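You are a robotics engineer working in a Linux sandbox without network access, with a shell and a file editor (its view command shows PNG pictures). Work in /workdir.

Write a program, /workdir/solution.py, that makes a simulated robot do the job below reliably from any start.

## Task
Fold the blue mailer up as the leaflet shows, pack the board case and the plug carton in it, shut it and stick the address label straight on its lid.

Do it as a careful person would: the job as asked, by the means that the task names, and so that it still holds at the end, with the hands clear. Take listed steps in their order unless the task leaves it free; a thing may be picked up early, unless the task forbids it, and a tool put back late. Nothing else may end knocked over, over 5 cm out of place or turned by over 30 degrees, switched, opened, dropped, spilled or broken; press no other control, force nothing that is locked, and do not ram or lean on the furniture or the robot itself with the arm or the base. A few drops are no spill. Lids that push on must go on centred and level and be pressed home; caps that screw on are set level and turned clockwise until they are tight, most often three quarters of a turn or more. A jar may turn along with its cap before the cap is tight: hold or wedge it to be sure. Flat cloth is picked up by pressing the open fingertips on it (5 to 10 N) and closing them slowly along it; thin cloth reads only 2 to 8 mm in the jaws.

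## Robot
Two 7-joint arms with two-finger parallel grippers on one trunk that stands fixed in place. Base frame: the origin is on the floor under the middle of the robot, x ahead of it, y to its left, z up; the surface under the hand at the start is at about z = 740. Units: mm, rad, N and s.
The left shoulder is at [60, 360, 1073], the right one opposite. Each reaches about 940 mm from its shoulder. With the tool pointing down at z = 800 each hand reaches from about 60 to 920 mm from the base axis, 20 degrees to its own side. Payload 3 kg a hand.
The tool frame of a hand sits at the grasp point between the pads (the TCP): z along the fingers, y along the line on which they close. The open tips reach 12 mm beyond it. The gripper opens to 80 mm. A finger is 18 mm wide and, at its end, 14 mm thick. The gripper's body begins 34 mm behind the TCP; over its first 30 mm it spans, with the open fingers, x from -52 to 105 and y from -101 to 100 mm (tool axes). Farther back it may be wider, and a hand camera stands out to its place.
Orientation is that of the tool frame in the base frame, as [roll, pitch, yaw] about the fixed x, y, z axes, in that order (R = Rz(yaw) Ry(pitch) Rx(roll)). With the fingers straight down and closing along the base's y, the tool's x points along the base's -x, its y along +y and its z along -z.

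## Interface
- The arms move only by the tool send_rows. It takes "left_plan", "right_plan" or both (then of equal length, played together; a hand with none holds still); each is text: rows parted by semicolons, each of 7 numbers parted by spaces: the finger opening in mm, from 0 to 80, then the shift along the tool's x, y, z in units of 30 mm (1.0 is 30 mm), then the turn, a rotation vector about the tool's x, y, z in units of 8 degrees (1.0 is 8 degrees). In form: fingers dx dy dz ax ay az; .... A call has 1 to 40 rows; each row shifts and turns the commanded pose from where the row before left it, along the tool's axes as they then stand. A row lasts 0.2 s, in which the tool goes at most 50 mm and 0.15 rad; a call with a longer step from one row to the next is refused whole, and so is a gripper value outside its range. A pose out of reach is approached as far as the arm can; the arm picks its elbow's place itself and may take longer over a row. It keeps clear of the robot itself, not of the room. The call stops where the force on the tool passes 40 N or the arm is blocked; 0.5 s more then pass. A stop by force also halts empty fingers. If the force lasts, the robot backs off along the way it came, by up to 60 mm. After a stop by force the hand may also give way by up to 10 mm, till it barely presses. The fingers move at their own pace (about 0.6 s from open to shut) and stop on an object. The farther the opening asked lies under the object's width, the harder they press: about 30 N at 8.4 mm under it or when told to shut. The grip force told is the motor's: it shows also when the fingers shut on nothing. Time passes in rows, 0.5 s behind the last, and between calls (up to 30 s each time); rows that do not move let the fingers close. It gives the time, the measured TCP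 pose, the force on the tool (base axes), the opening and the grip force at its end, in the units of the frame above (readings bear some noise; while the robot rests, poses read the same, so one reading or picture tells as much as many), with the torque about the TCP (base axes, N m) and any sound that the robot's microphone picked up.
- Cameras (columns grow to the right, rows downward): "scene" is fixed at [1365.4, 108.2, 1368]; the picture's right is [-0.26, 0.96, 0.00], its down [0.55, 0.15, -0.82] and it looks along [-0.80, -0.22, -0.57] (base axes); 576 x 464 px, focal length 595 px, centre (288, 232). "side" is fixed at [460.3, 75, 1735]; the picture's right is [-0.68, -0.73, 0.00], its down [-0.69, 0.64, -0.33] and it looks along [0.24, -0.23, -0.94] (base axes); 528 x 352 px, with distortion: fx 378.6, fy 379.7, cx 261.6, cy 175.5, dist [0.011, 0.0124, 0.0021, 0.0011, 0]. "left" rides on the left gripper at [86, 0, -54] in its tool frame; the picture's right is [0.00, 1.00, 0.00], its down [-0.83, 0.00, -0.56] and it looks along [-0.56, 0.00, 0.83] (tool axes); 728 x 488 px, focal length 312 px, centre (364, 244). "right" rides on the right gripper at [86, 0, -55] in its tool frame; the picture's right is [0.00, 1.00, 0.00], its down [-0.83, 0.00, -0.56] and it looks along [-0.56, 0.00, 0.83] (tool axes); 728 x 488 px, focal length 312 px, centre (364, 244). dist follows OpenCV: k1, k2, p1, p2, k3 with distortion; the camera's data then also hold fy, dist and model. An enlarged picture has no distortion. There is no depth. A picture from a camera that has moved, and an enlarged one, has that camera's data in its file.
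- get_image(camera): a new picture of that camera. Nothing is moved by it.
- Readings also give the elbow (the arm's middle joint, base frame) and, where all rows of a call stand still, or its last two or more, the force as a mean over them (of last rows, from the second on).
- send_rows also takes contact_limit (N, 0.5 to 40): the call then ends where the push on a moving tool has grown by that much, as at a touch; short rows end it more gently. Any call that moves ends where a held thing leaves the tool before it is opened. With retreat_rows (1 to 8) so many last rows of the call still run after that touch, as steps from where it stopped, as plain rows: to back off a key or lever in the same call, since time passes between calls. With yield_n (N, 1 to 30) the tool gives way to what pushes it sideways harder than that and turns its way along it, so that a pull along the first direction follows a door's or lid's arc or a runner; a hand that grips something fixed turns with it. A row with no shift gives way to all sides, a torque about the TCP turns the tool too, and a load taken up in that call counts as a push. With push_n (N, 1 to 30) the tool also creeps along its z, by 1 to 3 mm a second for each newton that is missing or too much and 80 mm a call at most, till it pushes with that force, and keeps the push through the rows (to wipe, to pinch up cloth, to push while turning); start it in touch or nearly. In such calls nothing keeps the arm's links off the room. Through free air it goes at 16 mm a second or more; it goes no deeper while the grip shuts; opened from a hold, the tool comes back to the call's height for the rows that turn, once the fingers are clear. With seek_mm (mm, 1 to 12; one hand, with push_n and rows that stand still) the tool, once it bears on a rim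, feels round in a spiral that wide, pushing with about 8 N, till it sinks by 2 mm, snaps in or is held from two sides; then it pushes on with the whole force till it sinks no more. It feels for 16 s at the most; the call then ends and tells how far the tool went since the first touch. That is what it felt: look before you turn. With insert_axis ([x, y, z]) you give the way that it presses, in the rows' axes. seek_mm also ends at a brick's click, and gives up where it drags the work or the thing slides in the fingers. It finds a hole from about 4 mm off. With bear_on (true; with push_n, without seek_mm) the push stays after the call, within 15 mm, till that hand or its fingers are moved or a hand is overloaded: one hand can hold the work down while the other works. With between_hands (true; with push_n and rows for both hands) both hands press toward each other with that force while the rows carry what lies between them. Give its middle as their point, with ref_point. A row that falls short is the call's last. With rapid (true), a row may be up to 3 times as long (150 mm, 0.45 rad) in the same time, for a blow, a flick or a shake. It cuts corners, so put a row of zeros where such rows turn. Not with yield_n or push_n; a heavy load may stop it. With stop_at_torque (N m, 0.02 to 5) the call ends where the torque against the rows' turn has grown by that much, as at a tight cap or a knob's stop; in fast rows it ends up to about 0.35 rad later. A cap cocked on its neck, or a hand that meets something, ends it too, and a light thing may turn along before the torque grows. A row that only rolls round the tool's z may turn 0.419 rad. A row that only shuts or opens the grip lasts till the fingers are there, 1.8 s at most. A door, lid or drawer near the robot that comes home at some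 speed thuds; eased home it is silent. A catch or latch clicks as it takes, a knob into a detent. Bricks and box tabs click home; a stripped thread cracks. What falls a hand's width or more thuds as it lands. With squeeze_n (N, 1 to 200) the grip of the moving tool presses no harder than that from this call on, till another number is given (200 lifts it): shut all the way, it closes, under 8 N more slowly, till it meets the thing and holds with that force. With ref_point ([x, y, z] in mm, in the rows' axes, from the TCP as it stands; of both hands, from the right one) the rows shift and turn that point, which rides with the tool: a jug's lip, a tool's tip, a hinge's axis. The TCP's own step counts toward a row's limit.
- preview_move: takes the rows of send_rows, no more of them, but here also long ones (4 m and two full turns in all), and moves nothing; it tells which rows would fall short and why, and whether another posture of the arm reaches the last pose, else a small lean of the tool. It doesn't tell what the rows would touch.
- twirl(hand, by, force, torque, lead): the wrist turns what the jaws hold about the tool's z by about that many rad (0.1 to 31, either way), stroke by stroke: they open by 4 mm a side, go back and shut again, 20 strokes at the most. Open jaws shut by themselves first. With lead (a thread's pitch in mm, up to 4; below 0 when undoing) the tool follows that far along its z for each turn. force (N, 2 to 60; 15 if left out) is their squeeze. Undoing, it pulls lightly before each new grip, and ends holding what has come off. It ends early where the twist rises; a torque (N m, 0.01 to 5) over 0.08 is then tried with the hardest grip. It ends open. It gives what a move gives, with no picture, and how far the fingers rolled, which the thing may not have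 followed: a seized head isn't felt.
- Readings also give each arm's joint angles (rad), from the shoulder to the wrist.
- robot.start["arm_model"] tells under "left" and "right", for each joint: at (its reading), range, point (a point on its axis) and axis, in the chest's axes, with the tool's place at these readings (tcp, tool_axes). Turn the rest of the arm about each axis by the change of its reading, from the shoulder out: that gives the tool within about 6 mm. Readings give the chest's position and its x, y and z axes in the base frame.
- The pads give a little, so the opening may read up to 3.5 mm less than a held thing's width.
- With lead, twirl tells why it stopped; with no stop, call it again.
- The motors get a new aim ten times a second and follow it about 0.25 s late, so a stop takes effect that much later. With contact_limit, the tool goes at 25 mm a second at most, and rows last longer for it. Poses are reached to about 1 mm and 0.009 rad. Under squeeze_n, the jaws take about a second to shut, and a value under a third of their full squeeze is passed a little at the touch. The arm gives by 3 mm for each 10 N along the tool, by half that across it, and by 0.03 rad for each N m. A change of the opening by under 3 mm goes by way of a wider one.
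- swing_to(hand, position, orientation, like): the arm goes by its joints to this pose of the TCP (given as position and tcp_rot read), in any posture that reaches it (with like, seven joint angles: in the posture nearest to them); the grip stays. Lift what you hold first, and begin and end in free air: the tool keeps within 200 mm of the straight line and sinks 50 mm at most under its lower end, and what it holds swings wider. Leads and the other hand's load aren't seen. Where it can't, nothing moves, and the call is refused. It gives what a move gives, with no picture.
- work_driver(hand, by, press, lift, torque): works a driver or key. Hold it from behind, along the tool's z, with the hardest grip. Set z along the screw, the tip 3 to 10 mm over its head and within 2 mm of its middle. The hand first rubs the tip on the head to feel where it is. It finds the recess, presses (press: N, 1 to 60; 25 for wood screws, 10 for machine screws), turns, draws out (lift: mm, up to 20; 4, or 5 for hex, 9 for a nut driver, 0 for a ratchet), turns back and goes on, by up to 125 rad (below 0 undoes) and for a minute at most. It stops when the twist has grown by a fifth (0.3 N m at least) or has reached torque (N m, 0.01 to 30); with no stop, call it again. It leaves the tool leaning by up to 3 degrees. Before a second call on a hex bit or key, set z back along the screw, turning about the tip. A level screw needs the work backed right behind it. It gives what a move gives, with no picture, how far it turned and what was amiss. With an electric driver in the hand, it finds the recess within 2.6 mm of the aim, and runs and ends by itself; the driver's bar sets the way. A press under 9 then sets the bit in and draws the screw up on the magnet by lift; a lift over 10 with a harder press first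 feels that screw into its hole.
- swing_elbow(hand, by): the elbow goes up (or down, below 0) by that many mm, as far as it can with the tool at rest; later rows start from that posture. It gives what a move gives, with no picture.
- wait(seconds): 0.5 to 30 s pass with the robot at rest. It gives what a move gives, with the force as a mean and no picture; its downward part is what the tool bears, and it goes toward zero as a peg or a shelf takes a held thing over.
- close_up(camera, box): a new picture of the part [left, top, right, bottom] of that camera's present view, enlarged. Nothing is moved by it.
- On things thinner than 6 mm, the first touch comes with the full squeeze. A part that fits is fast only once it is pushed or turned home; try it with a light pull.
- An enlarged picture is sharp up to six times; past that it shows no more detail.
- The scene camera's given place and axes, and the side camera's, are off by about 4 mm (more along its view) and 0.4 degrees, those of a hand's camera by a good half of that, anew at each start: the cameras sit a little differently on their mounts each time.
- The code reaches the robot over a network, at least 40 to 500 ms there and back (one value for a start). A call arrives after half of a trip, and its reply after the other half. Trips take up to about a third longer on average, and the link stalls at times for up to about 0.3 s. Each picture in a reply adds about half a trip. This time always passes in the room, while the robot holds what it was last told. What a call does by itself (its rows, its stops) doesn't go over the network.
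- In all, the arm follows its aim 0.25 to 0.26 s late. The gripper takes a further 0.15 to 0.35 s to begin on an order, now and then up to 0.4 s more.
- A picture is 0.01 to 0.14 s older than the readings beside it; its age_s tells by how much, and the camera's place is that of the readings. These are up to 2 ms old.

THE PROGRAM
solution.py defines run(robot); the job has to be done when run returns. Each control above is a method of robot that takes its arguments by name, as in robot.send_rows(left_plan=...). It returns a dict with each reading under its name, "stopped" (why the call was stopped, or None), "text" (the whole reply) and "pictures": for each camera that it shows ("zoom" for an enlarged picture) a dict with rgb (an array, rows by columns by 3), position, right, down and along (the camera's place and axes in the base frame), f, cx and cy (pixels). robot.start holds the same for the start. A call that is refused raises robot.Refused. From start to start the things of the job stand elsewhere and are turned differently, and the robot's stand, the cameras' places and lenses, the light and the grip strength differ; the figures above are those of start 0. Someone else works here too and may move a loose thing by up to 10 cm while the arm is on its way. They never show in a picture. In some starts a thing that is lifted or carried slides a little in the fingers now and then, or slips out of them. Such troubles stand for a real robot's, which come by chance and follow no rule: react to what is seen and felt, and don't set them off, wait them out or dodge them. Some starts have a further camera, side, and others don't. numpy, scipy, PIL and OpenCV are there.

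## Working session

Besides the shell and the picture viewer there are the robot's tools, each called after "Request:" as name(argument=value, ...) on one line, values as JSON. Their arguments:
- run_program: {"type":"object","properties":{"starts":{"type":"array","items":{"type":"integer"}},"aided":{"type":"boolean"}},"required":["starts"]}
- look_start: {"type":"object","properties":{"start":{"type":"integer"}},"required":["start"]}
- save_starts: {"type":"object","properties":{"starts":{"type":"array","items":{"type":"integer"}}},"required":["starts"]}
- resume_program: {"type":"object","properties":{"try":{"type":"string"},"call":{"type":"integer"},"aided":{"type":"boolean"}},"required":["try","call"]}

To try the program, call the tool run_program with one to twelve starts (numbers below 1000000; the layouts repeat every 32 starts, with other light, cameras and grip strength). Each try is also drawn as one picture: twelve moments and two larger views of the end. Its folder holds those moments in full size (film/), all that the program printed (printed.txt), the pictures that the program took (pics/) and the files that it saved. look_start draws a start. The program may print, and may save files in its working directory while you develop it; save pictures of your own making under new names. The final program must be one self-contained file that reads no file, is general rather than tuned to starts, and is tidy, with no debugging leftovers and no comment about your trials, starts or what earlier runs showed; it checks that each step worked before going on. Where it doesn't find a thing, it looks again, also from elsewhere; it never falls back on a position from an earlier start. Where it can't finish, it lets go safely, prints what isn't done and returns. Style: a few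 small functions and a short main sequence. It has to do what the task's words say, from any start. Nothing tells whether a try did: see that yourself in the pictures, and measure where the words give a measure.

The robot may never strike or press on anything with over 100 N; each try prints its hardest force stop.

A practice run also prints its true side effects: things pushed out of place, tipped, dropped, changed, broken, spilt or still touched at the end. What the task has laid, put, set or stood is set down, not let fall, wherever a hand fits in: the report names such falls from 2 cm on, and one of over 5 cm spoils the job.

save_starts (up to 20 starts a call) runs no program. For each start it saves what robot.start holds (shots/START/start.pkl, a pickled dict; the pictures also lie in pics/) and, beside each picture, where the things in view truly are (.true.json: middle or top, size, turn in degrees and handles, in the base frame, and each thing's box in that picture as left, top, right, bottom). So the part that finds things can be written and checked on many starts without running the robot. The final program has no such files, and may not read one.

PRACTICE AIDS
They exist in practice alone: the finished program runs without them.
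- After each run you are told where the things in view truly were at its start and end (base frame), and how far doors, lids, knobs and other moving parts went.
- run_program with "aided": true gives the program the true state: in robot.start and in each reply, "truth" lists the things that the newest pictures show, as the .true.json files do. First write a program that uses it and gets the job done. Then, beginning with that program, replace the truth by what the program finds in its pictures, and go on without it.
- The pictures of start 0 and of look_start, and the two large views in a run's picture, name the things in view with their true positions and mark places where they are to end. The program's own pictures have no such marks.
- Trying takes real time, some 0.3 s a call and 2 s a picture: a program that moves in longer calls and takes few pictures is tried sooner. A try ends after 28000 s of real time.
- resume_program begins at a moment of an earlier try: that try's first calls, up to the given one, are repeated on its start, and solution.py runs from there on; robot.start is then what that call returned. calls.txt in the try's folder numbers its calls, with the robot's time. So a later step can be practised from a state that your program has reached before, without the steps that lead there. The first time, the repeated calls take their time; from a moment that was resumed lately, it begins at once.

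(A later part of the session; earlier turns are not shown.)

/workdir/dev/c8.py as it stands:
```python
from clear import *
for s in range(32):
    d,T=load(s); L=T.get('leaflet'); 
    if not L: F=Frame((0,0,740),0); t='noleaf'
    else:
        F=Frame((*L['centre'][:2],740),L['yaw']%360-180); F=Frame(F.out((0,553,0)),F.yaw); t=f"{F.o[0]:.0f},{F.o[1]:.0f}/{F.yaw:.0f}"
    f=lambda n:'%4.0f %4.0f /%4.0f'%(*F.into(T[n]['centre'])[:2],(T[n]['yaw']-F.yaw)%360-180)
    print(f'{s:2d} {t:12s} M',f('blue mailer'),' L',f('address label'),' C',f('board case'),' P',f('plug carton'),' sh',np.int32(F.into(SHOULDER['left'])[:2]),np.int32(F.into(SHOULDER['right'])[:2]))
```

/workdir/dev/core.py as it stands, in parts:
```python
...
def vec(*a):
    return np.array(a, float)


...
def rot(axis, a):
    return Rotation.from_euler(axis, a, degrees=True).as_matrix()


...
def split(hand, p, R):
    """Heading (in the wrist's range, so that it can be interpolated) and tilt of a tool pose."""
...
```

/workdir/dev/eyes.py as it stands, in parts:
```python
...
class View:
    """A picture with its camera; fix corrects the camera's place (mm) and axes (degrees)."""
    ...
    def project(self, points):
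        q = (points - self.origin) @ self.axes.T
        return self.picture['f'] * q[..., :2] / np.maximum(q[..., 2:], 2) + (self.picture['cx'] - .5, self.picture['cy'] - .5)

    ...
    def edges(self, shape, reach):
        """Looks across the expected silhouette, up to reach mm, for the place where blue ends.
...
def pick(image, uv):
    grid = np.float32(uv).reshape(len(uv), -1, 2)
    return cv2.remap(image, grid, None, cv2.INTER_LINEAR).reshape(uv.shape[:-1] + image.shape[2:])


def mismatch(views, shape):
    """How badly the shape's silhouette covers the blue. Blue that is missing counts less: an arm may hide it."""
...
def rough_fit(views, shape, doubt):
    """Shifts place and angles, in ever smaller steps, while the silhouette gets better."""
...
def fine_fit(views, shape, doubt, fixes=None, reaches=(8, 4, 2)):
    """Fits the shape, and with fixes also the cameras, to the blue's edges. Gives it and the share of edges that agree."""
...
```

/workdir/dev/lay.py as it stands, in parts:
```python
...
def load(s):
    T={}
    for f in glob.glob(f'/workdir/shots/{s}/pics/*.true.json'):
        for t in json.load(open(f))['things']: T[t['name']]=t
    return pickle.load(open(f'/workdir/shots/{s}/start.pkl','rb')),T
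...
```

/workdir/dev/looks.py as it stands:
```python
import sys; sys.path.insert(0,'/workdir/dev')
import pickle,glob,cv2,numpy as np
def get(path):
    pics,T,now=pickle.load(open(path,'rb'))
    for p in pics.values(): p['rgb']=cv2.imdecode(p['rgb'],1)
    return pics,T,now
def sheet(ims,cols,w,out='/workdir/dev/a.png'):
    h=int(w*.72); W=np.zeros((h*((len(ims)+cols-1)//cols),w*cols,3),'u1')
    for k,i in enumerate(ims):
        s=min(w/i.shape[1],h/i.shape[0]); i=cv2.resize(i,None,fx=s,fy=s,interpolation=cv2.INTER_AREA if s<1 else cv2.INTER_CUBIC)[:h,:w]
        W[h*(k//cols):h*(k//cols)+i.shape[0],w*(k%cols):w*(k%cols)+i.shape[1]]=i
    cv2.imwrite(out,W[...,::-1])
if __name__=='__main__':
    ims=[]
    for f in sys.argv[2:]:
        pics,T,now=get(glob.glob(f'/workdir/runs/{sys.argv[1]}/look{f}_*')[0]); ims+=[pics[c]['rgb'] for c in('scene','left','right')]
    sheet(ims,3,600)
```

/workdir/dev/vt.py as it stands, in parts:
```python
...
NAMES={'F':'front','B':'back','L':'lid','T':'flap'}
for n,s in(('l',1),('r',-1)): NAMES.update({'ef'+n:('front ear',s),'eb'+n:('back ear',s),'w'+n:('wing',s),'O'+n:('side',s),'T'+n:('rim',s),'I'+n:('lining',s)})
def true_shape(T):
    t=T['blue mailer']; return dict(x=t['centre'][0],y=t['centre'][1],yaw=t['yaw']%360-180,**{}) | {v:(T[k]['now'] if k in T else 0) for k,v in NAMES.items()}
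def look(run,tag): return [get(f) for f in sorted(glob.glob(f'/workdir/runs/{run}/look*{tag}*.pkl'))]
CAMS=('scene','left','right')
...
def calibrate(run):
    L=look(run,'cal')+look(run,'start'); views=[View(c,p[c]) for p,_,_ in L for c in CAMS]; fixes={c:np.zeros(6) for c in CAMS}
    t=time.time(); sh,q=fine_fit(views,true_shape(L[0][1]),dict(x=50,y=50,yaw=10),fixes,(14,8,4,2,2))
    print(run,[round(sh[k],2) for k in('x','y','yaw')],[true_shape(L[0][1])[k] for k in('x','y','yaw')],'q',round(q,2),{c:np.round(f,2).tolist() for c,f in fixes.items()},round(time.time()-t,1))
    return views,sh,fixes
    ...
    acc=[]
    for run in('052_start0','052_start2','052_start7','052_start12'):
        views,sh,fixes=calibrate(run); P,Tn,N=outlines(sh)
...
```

```bash
cd /workdir/dev && cat > vt2.py <<'E'
from vt import *
rng=np.random.default_rng(0)
def angles(s): return {k:v for k,v in s.items() if k not in('x','y','yaw')}
for run in sys.argv[1:]:
    _,_,fixes=calibrate(run if run[:3]=='052' else '052_start0')
    for f in sorted(glob.glob(f'/workdir/runs/{run}/look*.pkl')):
        p,T,now=get(f)
        if 'scene' not in p or 'cal' in f or 'start.' in f: continue
        tr=true_shape(T); views=[View(c,p[c],fixes[c]) for c in CAMS]
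        doubt=dict(x=5,y=5,yaw=2,back=6,lid=3,front=5,flap=5)
        for k in tr:
            if isinstance(k,tuple) and ((k[0] in('front ear','back ear') and tr['side',k[1]]<45 and tr['front']>20) or (k[0]=='wing' and tr[k]>20)): doubt[k]=12
        g={**tr,**{k:tr[k]+rng.normal()*d for k,d in doubt.items()}}
        t=time.time(); r=rough_fit(views,g,doubt); t1=time.time()-t; s,q=fine_fit(views,r,doubt); t2=time.time()-t-t1
        print(f.split('/')[-1][4:-4].ljust(12),'rough',np.array([r[k]-tr[k] for k in('x','y','yaw')]),'fine',np.array([s[k]-tr[k] for k in doubt]),'q %.2f mm %.2f'%(q,mismatch(views,s)),[v.edges(s,2)[0] for v in views],'%.1f %.1f'%(t1,t2))
E
python3 vt2.py 052_start0 052_start12 058_start0
```

```text
052_start0 [np.float64(618.32), np.float64(-43.39), np.float64(8.55)] [619.0, -42.0, 9.0] q 0.96 {'scene': [-3.01, -3.57, 10.49, 0.05, -0.1, -0.12], 'left': [-3.53, -1.28, 0.38, 0.3, 0.07, -0.26], 'right': [2.41, 0.45, -0.72, 0.17, 0.48, 0.08]} 2.5
04_F         rough [-6.9 -3.2  1.3] fine [-0.9 -1.2 -0.4  1.  -1.3 -0.3  1.   0.9  0.6 -1.6 -0.2] q 0.88 mm 0.18 [346, 162, 344] 0.8 0.8
05_B         rough [ 0.2 -1.6 -0.4] fine [-1.6 -1.3 -0.2  0.8  0.6  1.3 -0.6 -0.3 29.4 -0.1 -0.3] q 0.76 mm 0.44 [282, 270, 286] 0.8 0.7
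06_H         rough [-0.8  3.  -0.2] fine [-1.3 -0.5 -0.1  0.6 -1.   0.7  0.9  0.7 29.4 -0.2  0. ] q 0.67 mm 0.40 [369, 262, 361] 1.0 0.6
07_held      rough [2.7 2.3 0.7] fine [-1.3 -0.7  0.1 -0.5  0.3  0.6  2.   1.2 29.7  0.  15.4] q 0.63 mm 0.49 [385, 125, 323] 0.8 0.9
08_ears      rough [ 1.3 -1.6 -1.1] fine [ -0.2  -1.3   0.3  -0.7  -1.    0.8   4.5   6.5   2.1   0.1 -15.5] q 0.68 mm 0.40 [376, 82, 120] 1.0 0.6
09_locked    rough [ 2.  -0.4  1.4] fine [-2.7 -1.2  0.1 -0.6  0.7 -0.7  2.2  1.3 -1.5] q 0.86 mm 0.37 [352, 300, 251] 0.6 0.7
10_H         rough [-2.1 -1.3  0.7] fine [-2.7 -1.2  0.1 -0.5  0.6 -0.8  2.1  1.3 -1.3] q 0.85 mm 0.37 [347, 299, 252] 0.8 0.7
11_held      rough [-3.1  1.6  0.4] fine [-3.  -0.6 -0.1 -1.1  2.6 -5.1 -1.   0.8 -3. ] q 0.64 mm 0.27 [350, 295, 47] 0.6 0.7
12_ears      rough [-1.9  2.   0.4] fine [-0.7  2.5 -0.2 -1.3  2.   7.5 -0.3 20.3 80.9] q 0.59 mm 0.31 [340, 132, 51] 0.7 0.7
13_locked    rough [-4.6 -2.2 -1.5] fine [-2.5 -0.8 -0.5  0.  -0.2 -1.3  2.4] q 0.75 mm 0.40 [312, 203, 219] 0.6 0.5
14_tray      rough [12. -2.  8.] fine [ 1.6 -0.9  0.2  6.2 -7.8 -5.4  0.5] q 0.87 mm 1.15 [286, 24, 0] 0.7 0.4
15_dragged   rough [-6.4  1.4 -1.8] fine [ 0.4 -0.7 -0.5  2.8 -2.7 -3.  -2.6] q 0.86 mm 0.80 [270, 22, 0] 0.6 0.5
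16_above     rough [-0.4  1.   0.4] fine [ 0.6 -0.8 -0.4  3.  -3.1  3.6 -2.3] q 0.86 mm 0.59 [272, 22, 0] 0.4 0.4
18_packed    rough [ 0.8 -1.1  0.7] fine [ 0.3 -0.9 -0.4  1.2 -1.2 -0.6 -0.9] q 0.83 mm 0.27 [264, 21, 75] 0.5 0.4
19_dragged   rough [-2.1  0.  -0.6] fine [ 1.2 -1.7  0.   4.3 -4.9  1.3 -1.1] q 0.83 mm 0.72 [267, 21, 37] 0.7 0.5
20_above     rough [ 1.6 -1.3  1.6] fine [  0.6  -1.4  -0.3   5.1  -6.8 -11.8   1. ] q 0.84 mm 0.13 [264, 22, 0] 0.6 0.6
22_packed    rough [ 0.4 -0.4  0.7] fine [ 0.3 -0.9 -0.4  0.9 -1.  -1.7 -0.6] q 0.84 mm 0.29 [264, 21, 74] 0.5 0.5
23_wing      rough [-0.5 -0.3 -0.3] fine [-1.2 -1.4 -0.2  1.1 -1.3 14.1 -1.5] q 0.65 mm 0.27 [262, 20, 151] 0.5 0.5
24_wingheld  rough [-0.1 -2.4 -1.4] fine [-0.8 -0.6 -1.1 -1.   2.3  4.8 -2.1] q 0.72 mm 0.27 [250, 68, 89] 0.7 0.5
25_wing      rough [ 1.  -1.4  0. ] fine [-0.9 -1.5 -0.4  1.2 -1.   0.6 -2.1  0.4] q 0.75 mm 0.53 [285, 165, 191] 0.7 0.7
26_wingheld  rough [-0.4 -0.9  1.1] fine [-1.9 -1.4  0.1  1.3 -2.7  1.8  1.6 76.3] q 0.73 mm 0.60 [321, 81, 201] 0.8 0.5
27_wings     rough [ 0.1  0.3 -0.5] fine [-1.1 -1.6  0.5  0.3 -0.3  0.9  0.1 -2.5 -3.7] q 0.86 mm 0.58 [325, 291, 210] 0.7 0.6
28_shut      rough [-2.4 -3.1  0.7] fine [-2.6 -0.8 -0.1  0.4  1.1  1.2 -1.1 -0.5 -1.9] q 0.77 mm 0.53 [291, 214, 187] 0.6 0.6
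052_start12 [np.float64(586.74), np.float64(35.47), np.float64(-3.12)] [587.0, 36.0, -3.0] q 0.97 {'scene': [3.06, 2.41, 10.39, -0.29, 0.07, 0.09], 'left': [-3.32, 3.35, -3.73, 0.22, -0.01, -0.19], 'right': [-0.26, -0.79, -0.27, -0.05, -0.03, 0.04]} 2.6
04_F         rough [ 2.  -3.9 -0.2] fine [-1.  -0.8  0.2  0.7 -0.8 -0.2  0.9  1.6  0.2  0.9 -0.2] q 0.87 mm 0.20 [382, 160, 341] 0.9 0.8
05_B         rough [-1.7 -4.  -0.9] fine [-1.7 -1.2  0.1  0.2 -0.3  1.5  1.3 -0.8 30.6 -0.1 -0.6] q 0.82 mm 0.47 [335, 269, 280] 0.9 0.7
06_H         rough [-2.8 -3.1  0.1] fine [-0.7 -0.3 -0.3  0.5 -1.1  0.5  1.9  1.9 29.6 10.1 -1. ] q 0.70 mm 0.44 [381, 228, 354] 1.2 0.8
07_held      rough [ 0.1 -0.   0.6] fine [-0.8 -0.7  0.2 -1.7  2.8  0.8  0.4  0.2 29.7  0.3  2.1] q 0.66 mm 0.48 [385, 127, 391] 1.1 0.7
08_ears      rough [-0.7 -2.3  0.3] fine [ -0.   -1.2  -0.   -1.8   1.1  20.7   4.6 -26.8   3.1  -4.  -20.7] q 0.60 mm 0.54 [386, 162, 120] 0.9 0.8
09_locked    rough [-2.7 -0.2 -0.4] fine [-2.  -0.6 -0.3 -0.5  0.3  0.1  3.3  0.8 -2.6] q 0.84 mm 0.42 [361, 338, 253] 0.7 0.6
052_start0 [np.float64(618.32), np.float64(-43.39), np.float64(8.55)] [619.0, -42.0, 9.0] q 0.96 {'scene': [-3.01, -3.57, 10.49, 0.05, -0.1, -0.12], 'left': [-3.53, -1.28, 0.38, 0.3, 0.07, -0.26], 'right': [2.41, 0.45, -0.72, 0.17, 0.48, 0.08]} 2.2
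01_wings     rough [ 16.7 -13.5  -0.9] fine [  20.7    0.2   -1.1 -141.7   -1.1   67.4   43.3   -7.3   42.8] q 0.14 mm 1.83 [301, 279, 276] 1.4 0.6
02_creased   rough [ 4.2 -4.1 -0.5] fine [  0.2  -1.4   0.4   3.1  -2.2 -19.8   1.   -2.2 -36.2  -8.9  -9.7] q 0.67 mm 0.48 [325, 118, 185] 1.2 0.5
03_tucked    rough [ 0.9 -0.2  1.3] fine [ -0.6  -1.4   0.2   0.8   0.2  -2.7   2.4  -8.9 -12.    5.4  10.1] q 0.72 mm 0.41 [295, 95, 167] 0.9 0.4
04_shut      rough [-0.9 -4.7 -0.7] fine [ -0.6  -0.3  -0.5   1.4  -2.1   5.   -0.8   3.5 -15.1  10.   14.2] q 0.79 mm 0.45 [317, 217, 108] 0.7 0.7
05_label     rough [-0.6 -4.7 -0.5] fine [-0.5 -0.6 -0.6  1.4 -2.   3.7 -2.7  0.9  1.5 -3.2 -5.4] q 0.77 mm 0.49 [333, 213, 159] 0.7 0.7
06_peeled    rough [ 3.6 -5.5  2.1] fine [ -1.4  -1.1  -0.7   0.3  -0.7   4.7 -17.5   8.    1.9  -6.7 -13.2] q 0.87 mm 0.43 [329, 217, 36] 0.8 0.6
07_laid      rough [-1.   4.8  0.3] fine [-1.7  0.   0.7  0.4 -0.8 18.7 -1.4  3.5 14.1  6.7 -3.5] q 0.60 mm 0.57 [330, 105, 186] 0.8 0.7
08_end       rough [-3.2 -1.7  0.6] fine [-1.7 -0.5  0.6  0.7 -2.9  6.3 -5.3  2.3 17.3  2.9 -3.3] q 0.76 mm 0.57 [335, 227, 201] 0.7 0.7
```

```bash
cd /workdir/dev && python3 c8.py | cut -c1-200; cd ..; ./lg 2 'take|LOOK (abo|tak)|TROUB' 260 052 | head -12
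```

```text
 0 695,120/0    M  -76 -162 /   9  L -275 -332 /   8  C  215 -381 / -81  P  142 -262 /   3  sh [-635  240] [-635 -480]
 1 676,127/0    M -117 -121 /  -7  L -310 -320 /  -7  C  149 -366 /  89  P   40 -369 / -96  sh [-616  233] [-616 -487]
 2 645,120/0    M  -59 -153 /  19  L -293 -308 /  10  C  199 -367 /  49  P  204  -52 / -27  sh [-585  240] [-585 -480]
 3 652,121/0    M  -59 -127 / -15  L -274 -324 /  -5  C  181 -337 / 167  P  195 -106 / 104  sh [-592  239] [-592 -481]
 4 645,120/0    M  -16 -142 / -20  L -292 -260 /  -1  C  148 -352 / -52  P  165  -45 /-138  sh [-585  240] [-585 -480]
 5 645,120/0    M  -36 -142 /  19  L -279 -337 /  -1  C  193 -385 /  49  P  192 -209 /  69  sh [-585  240] [-585 -480]
 6 645,120/0    M  -14 -146 / -22  L -296 -303 /   3  C  145 -344 / -67  P  198  -85 / 101  sh [-585  240] [-585 -480]
 7 657,68/0     M  -72 -142 /  -4  L -292 -314 /   4  C  156 -302 /  53  P  186  -54 /  23  sh [-597  292] [-597 -428]
 8 645,120/0    M  -26 -116 /   2  L -283 -291 /  14  C  165 -341 /  55  P  187 -227 / 132  sh [-585  240] [-585 -480]
 9 645,20/0     M  -27 -159 /  -7  L -294 -319 /  -2  C  182 -278 /-133  P  211  -67 / 110  sh [-585  340] [-585 -380]
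10 687,122/1    M  -51 -134 /  -7  L -295 -340 /   1  C  137 -343 / -71  P  214 -251 /  20  sh [-623  248] [-635 -470]
11 645,120/0    M  -70 -136 /  12  L -280 -328 /  14  C  129 -363 /   4  P  146 -210 / 160  sh [-585  240] [-585 -480]
12 645,120/0    M  -58  -84 /  -3  L -285 -324 /   1  C  185 -370 / -65  P  154 -234 /-153  sh [-585  240] [-585 -480]
13 665,128/1    M  -45 -104 / -15  L -312 -317 /   7  C  147 -366 /-178  P  163  -56 / 113  sh [-601  242] [-613 -477]
14 noleaf       M  583  178 /  39  L  550 -103 /  35  C  877  153 / -76  P  848  287 / 148  sh [ 60 360] [  60 -360]
15 645,120/0    M  -29 -117 /  25  L -264 -294 / -18  C  196 -287 /  79  P  217 -177 /  94  sh [-585  240] [-585 -480]
16 627,28/1     M  -62 -167 /   3  L -274 -263 /  -4  C  201 -319 /-119  P  203  -72 / -35  sh [-561  341] [-574 -377]
17 618,74/1     M  -27 -170 /  -8  L -274 -274 /   3  C  216 -326 /  12  P  182  -68 / -40  sh [-553  295] [-565 -424]
18 432,531/46   M  -61 -159 /   4  L -284 -269 /  -3  C  217 -258 /-178  P  219  -82 / -92  sh [-381  148] [-899 -351]
19 645,120/0    M  -40 -101 / -11  L -274 -315 /  10  C  205 -270 /  -8  P  191  -41 /   8  sh [-585  240] [-585 -480]
20 658,119/0    M  -30 -174 / -16  L -269 -281 / -22  C  173 -313 /   1  P  162  -70 / -24  sh [-598  241] [-598 -479]
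21 noleaf       M  644   22 /   1  L  410 -192 /   3  C  871 -254 /  25  P  886  -96 /-152  sh [ 60 360] [  60 -360]
22 645,120/0    M  -43 -105 /  19  L -285 -329 /   6  C  206 -274 / 113  P  199 -157 / 119  sh [-585  240] [-585 -480]
23 662,122/0    M  -90 -102 /  12  L -304 -328 /   9  C  127 -319 /  38  P  174 -178 /   5  sh [-602  238] [-602 -482]
24 653,71/-1    M  -62 -167 /  17  L -239 -317 /  17  C  205 -323 / 118  P  189 -193 /-125  sh [-597  278] [-585 -441]
25 645,20/0     M  -49 -126 /  15  L -288 -266 /   4  C  169 -348 / 102  P  216  -88 / -69  sh [-585  340] [-585 -380]
26 645,120/0    M -105 -174 /  10  L -289 -317 /   5  C  183 -298 /   7  P  175  -58 /  23  sh [-585  240] [-585 -480]
27 noleaf       M  508  351 /  62  L  490   87 /  68  C  835  338 /  79  P  660  599 /  88  sh [ 60 360] [  60 -360]
28 670,125/1    M  -75 -152 /  -9  L -306 -254 /   3  C  103 -325 / 120  P  140  -74 / -74  sh [-606  245] [-618 -474]
29 710,120/0    M -119 -117 / -12  L -352 -293 /  -6  C   95 -274 / -56  P   79  -53 /-116  sh [-650  240] [-650 -480]
30 645,120/0    M  -69 -183 /-109  L -244 -315 / -17  C  156 -359 /-123  P  196 -180 / -28  sh [-585  240] [-585 -480]
31 701,22/-1    M  -60 -122 /  18  L -283 -270 /   3  C  152 -342 / 132  P  212 -209 /-137  sh [-646  326] [-633 -393]
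LOOK above B=91 F=90 Il=92 Ir=92 Ol=90 Or=90 T=1 Tl=87 Tr=87 ebl=90 ebr=90 efl=90 efr=90 wr=-1
#257 take t486 R[801.4 -247.2 30.9] g80 f[0. -0.1 -0.1]   
#258 take t488 R[801.2 -246.1 7.3] g80 f[-0.9 0.5 0.3]   
#259 take t490 R[801.2 -246.1 7.3] g53 f[1.1 0.1 0.4] C[806,-240,749]/50/0  
#260 take t492 R[801.1 -246.5 106.3] g53 f[0. -0.3 -0.5] C[806,-240,847]/50/0  
LOOK taken B=91 F=90 Il=92 Ir=92 Ol=90 Or=90 T=1 Tl=87 Tr=87 ebl=90 ebr=90 efl=90 efr=90 wr=-1
LOOK above B=91 F=90 Il=92 Ir=92 Ol=90 Or=90 T=1 Tl=87 Tr=87 ebl=90 ebr=90 efl=90 efr=90 wr=-1
#302 take t549 L[748.2 63.8 33.2] g80 f[-0.8 0.4 -1.4]   
#303 take t550 L[748.6 62.7 10.7] g80 f[0.6 0.3 0.1]   
#304 take t553 L[748.6 62.6 10.8] g39 f[0.8 -0.2 0. ]   
#305 take t555 L[748.6 63.2 108.7] g0 f[-0.1 0.4 0.3] C[746,62,748]/-30/0 stopped in row 7 (left hand): the held thing left the tool; the commanded pose is now the measured one 
#306 take t556 L[749.4 62.4 105.3] g0 f[-1. 0. -0.2]   
```

```bash
cd /workdir/dev && cat > t1.py <<'E'
from vt import *
def top(v,c,yaw,z,w=150,h=120,s=3):
    X,Y=np.meshgrid(np.arange(-w/2,w/2,1/s),np.arange(h/2,-h/2,-1/s)); P=np.stack([X,Y,0*X],-1)@rot('z',yaw).T+vec(*c[:2],z)
    return pick(v.rgb,v.project(P)).astype('u1')
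ims=[]
for run,tag,n,z in(('052_start0','16_above','board case',757),('052_start0','20_above','plug carton',756),('052_start7','16_above','board case',757),('058_start0','label','address label',815)):
    _,_,fixes=calibrate(run if run[:3]=='052' else '052_start0')
    L=look(run,tag)
    if not L: continue
    p,T,_=L[0]
    for c in CAMS: ims.append(top(View(c,p[c],fixes[c]),T[n]['centre'],T[n]['yaw'],z,*( (200,150,2.2) if z>800 else (150,112,3))))
sheet(ims,3,450)
E
python3 t1.py
```

```text
052_start0 [np.float64(618.32), np.float64(-43.39), np.float64(8.55)] [619.0, -42.0, 9.0] q 0.96 {'scene': [-3.01, -3.57, 10.49, 0.05, -0.1, -0.12], 'left': [-3.53, -1.28, 0.38, 0.3, 0.07, -0.26], 'right': [2.41, 0.45, -0.72, 0.17, 0.48, 0.08]} 2.0
052_start0 [np.float64(618.32), np.float64(-43.39), np.float64(8.55)] [619.0, -42.0, 9.0] q 0.96 {'scene': [-3.01, -3.57, 10.49, 0.05, -0.1, -0.12], 'left': [-3.53, -1.28, 0.38, 0.3, 0.07, -0.26], 'right': [2.41, 0.45, -0.72, 0.17, 0.48, 0.08]} 1.9
052_start7 [np.float64(584.3), np.float64(-74.02), np.float64(-4.24)] [585.0, -74.0, -4.0] q 0.95 {'scene': [1.87, -5.65, 8.03, -0.03, 0.36, -0.18], 'left': [0.23, -0.85, 3.33, -0.47, 0.0, 0.04], 'right': [1.91, 0.95, -0.71, -0.03, -0.19, 0.21]} 2.1
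052_start0 [np.float64(618.32), np.float64(-43.39), np.float64(8.55)] [619.0, -42.0, 9.0] q 0.96 {'scene': [-3.01, -3.57, 10.49, 0.05, -0.1, -0.12], 'left': [-3.53, -1.28, 0.38, 0.3, 0.07, -0.26], 'right': [2.41, 0.45, -0.72, 0.17, 0.48, 0.08]} 1.5
```

View /workdir/dev/a.png

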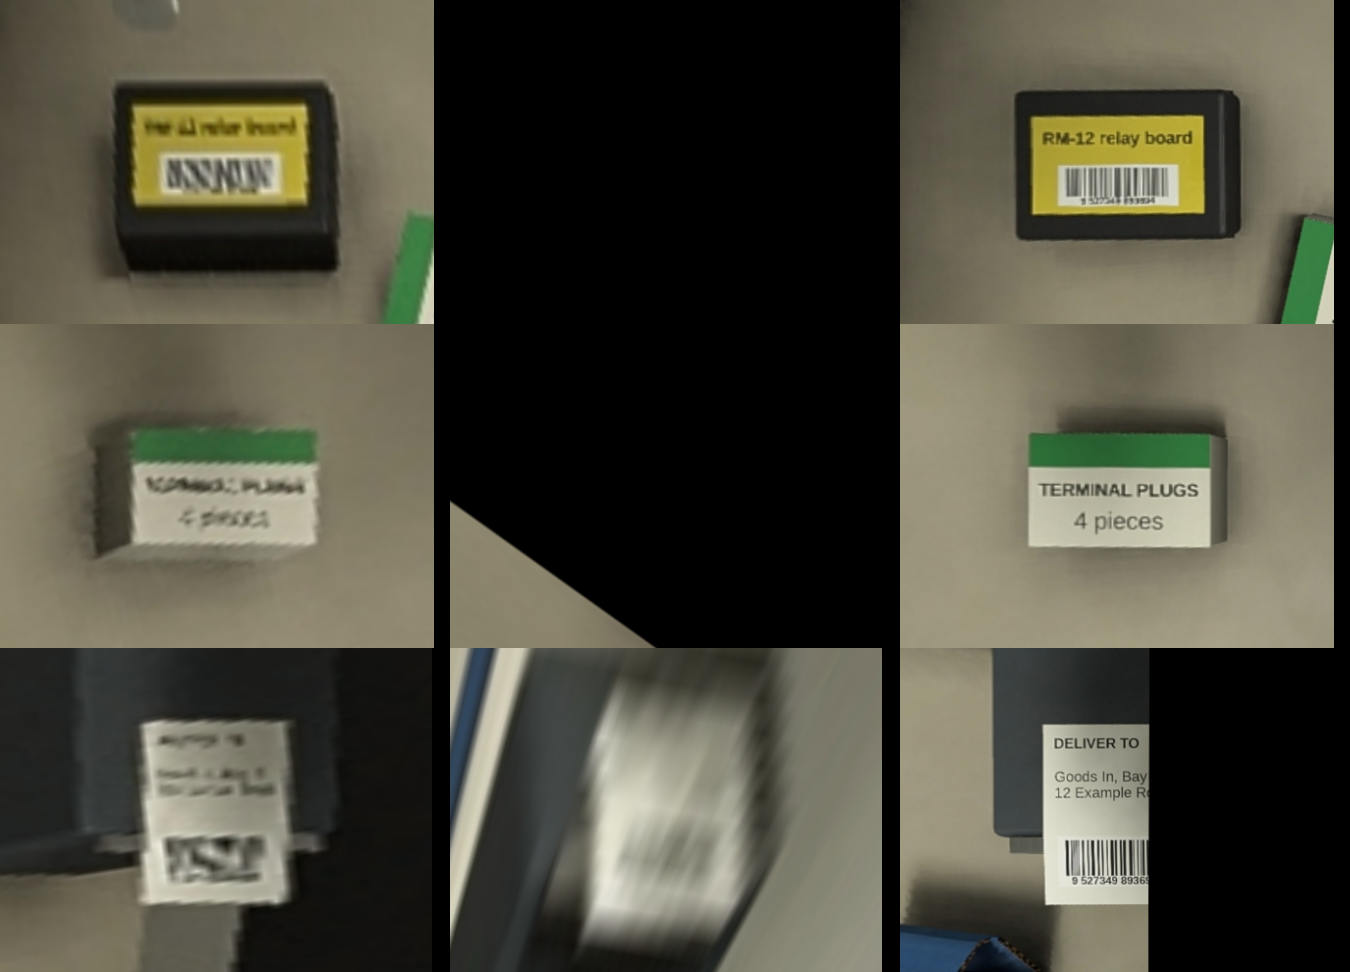

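```bash
cd /workdir/dev && cat > t2.py <<'E'
from vt import *
from lay import load
ims=[]
for s in(1,13,30,14,18,27):
    d,T=load(s); ims+=[d['pictures'][c]['rgb'] for c in CAMS]
sheet(ims,6,330)
for s in range(32):
    d,T=load(s); print(s,np.round(d['pictures']['scene']['position']),np.round(d['left_position']),np.round(d['right_position']),end=' | ' if s%2==0 else '\n')
E
python3 t2.py
```

```text
0 [1365.  108. 1368.] [ 579.  145. 1080.] [ 482. -264. 1020.] | 1 [  32.  120. 1520.] [608. 181. 984.] [ 571. -350.  984.]
2 [1213.  439. 1378.] [ 612.  215. 1007.] [ 466. -251. 1003.] | 3 [ 989.  320. 1584.] [ 636.  181. 1009.] [ 523. -361. 1039.]
4 [1416.  628. 1533.] [571. 177. 999.] [ 610. -327.  999.] | 5 [1166.  203. 1497.] [ 616.  172. 1026.] [ 538. -369.  986.]
6 [1154.  254. 1500.] [514. 138. 976.] [ 486. -259. 1076.] | 7 [1546.  304. 1586.] [ 664.  149. 1023.] [ 457. -339. 1044.]
8 [ 960.  338. 1562.] [ 503.  110. 1083.] [ 533. -254. 1015.] | 9 [1094.  127. 1586.] [ 409.   36. 1084.] [ 508. -398. 1053.]
10 [1259.  265. 1346.] [ 541.  179. 1070.] [ 533. -351. 1070.] | 11 [1190.   86. 1461.] [ 634.  125. 1080.] [ 583. -304.  995.]
12 [1296.  183. 1373.] [ 582.  130. 1079.] [ 527. -353. 1070.] | 13 [ -58.  251. 1433.] [ 550.  146. 1034.] [ 564. -355. 1080.]
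14 [ 805.  653. 1550.] [ 431.  344. 1049.] [ 502. -146.  985.] | 15 [1377.  180. 1774.] [655. 237. 979.] [ 573. -309. 1021.]
16 [1039.  308. 1512.] [ 625.  116. 1037.] [ 404. -340.  991.] | 17 [1212.   25. 1492.] [ 648.  160. 1021.] [ 434. -342. 1027.]
18 [ 670. 1113. 1907.] [ 436.  453. 1017.] [666.  18. 994.] | 19 [1203.   64. 1535.] [ 482.  225. 1056.] [ 551. -213. 1014.]
20 [1171.  453. 1325.] [ 546.  193. 1036.] [ 619. -305. 1023.] | 21 [1563.  446. 1548.] [575. 222. 996.] [ 466. -224. 1062.]
22 [1369.  359. 1724.] [ 508.  151. 1006.] [ 600. -330. 1071.] | 23 [1102.  261. 1525.] [ 534.  105. 1055.] [ 483. -237. 1038.]
24 [1394.  251. 1697.] [523.  82. 986.] [ 485. -408.  982.] | 25 [ 988.  190. 1618.] [ 571.  132. 1076.] [ 489. -326.  983.]
26 [1293.  196. 1364.] [ 601.  219. 1070.] [ 467. -302. 1045.] | 27 [ 757.  938. 1523.] [434. 470. 995.] [ 406.   64. 1078.]
28 [1559.  205. 1611.] [638. 150. 994.] [ 544. -281. 1049.] | 29 [1104.  201. 1614.] [ 622.  201. 1052.] [ 545. -241. 1077.]
30 [ -90.  211. 1328.] [ 608.  140. 1023.] [ 544. -392.  977.] | 31 [1206.  118. 1490.] [ 479.   79. 1060.] [ 429. -400. 1074.]
```

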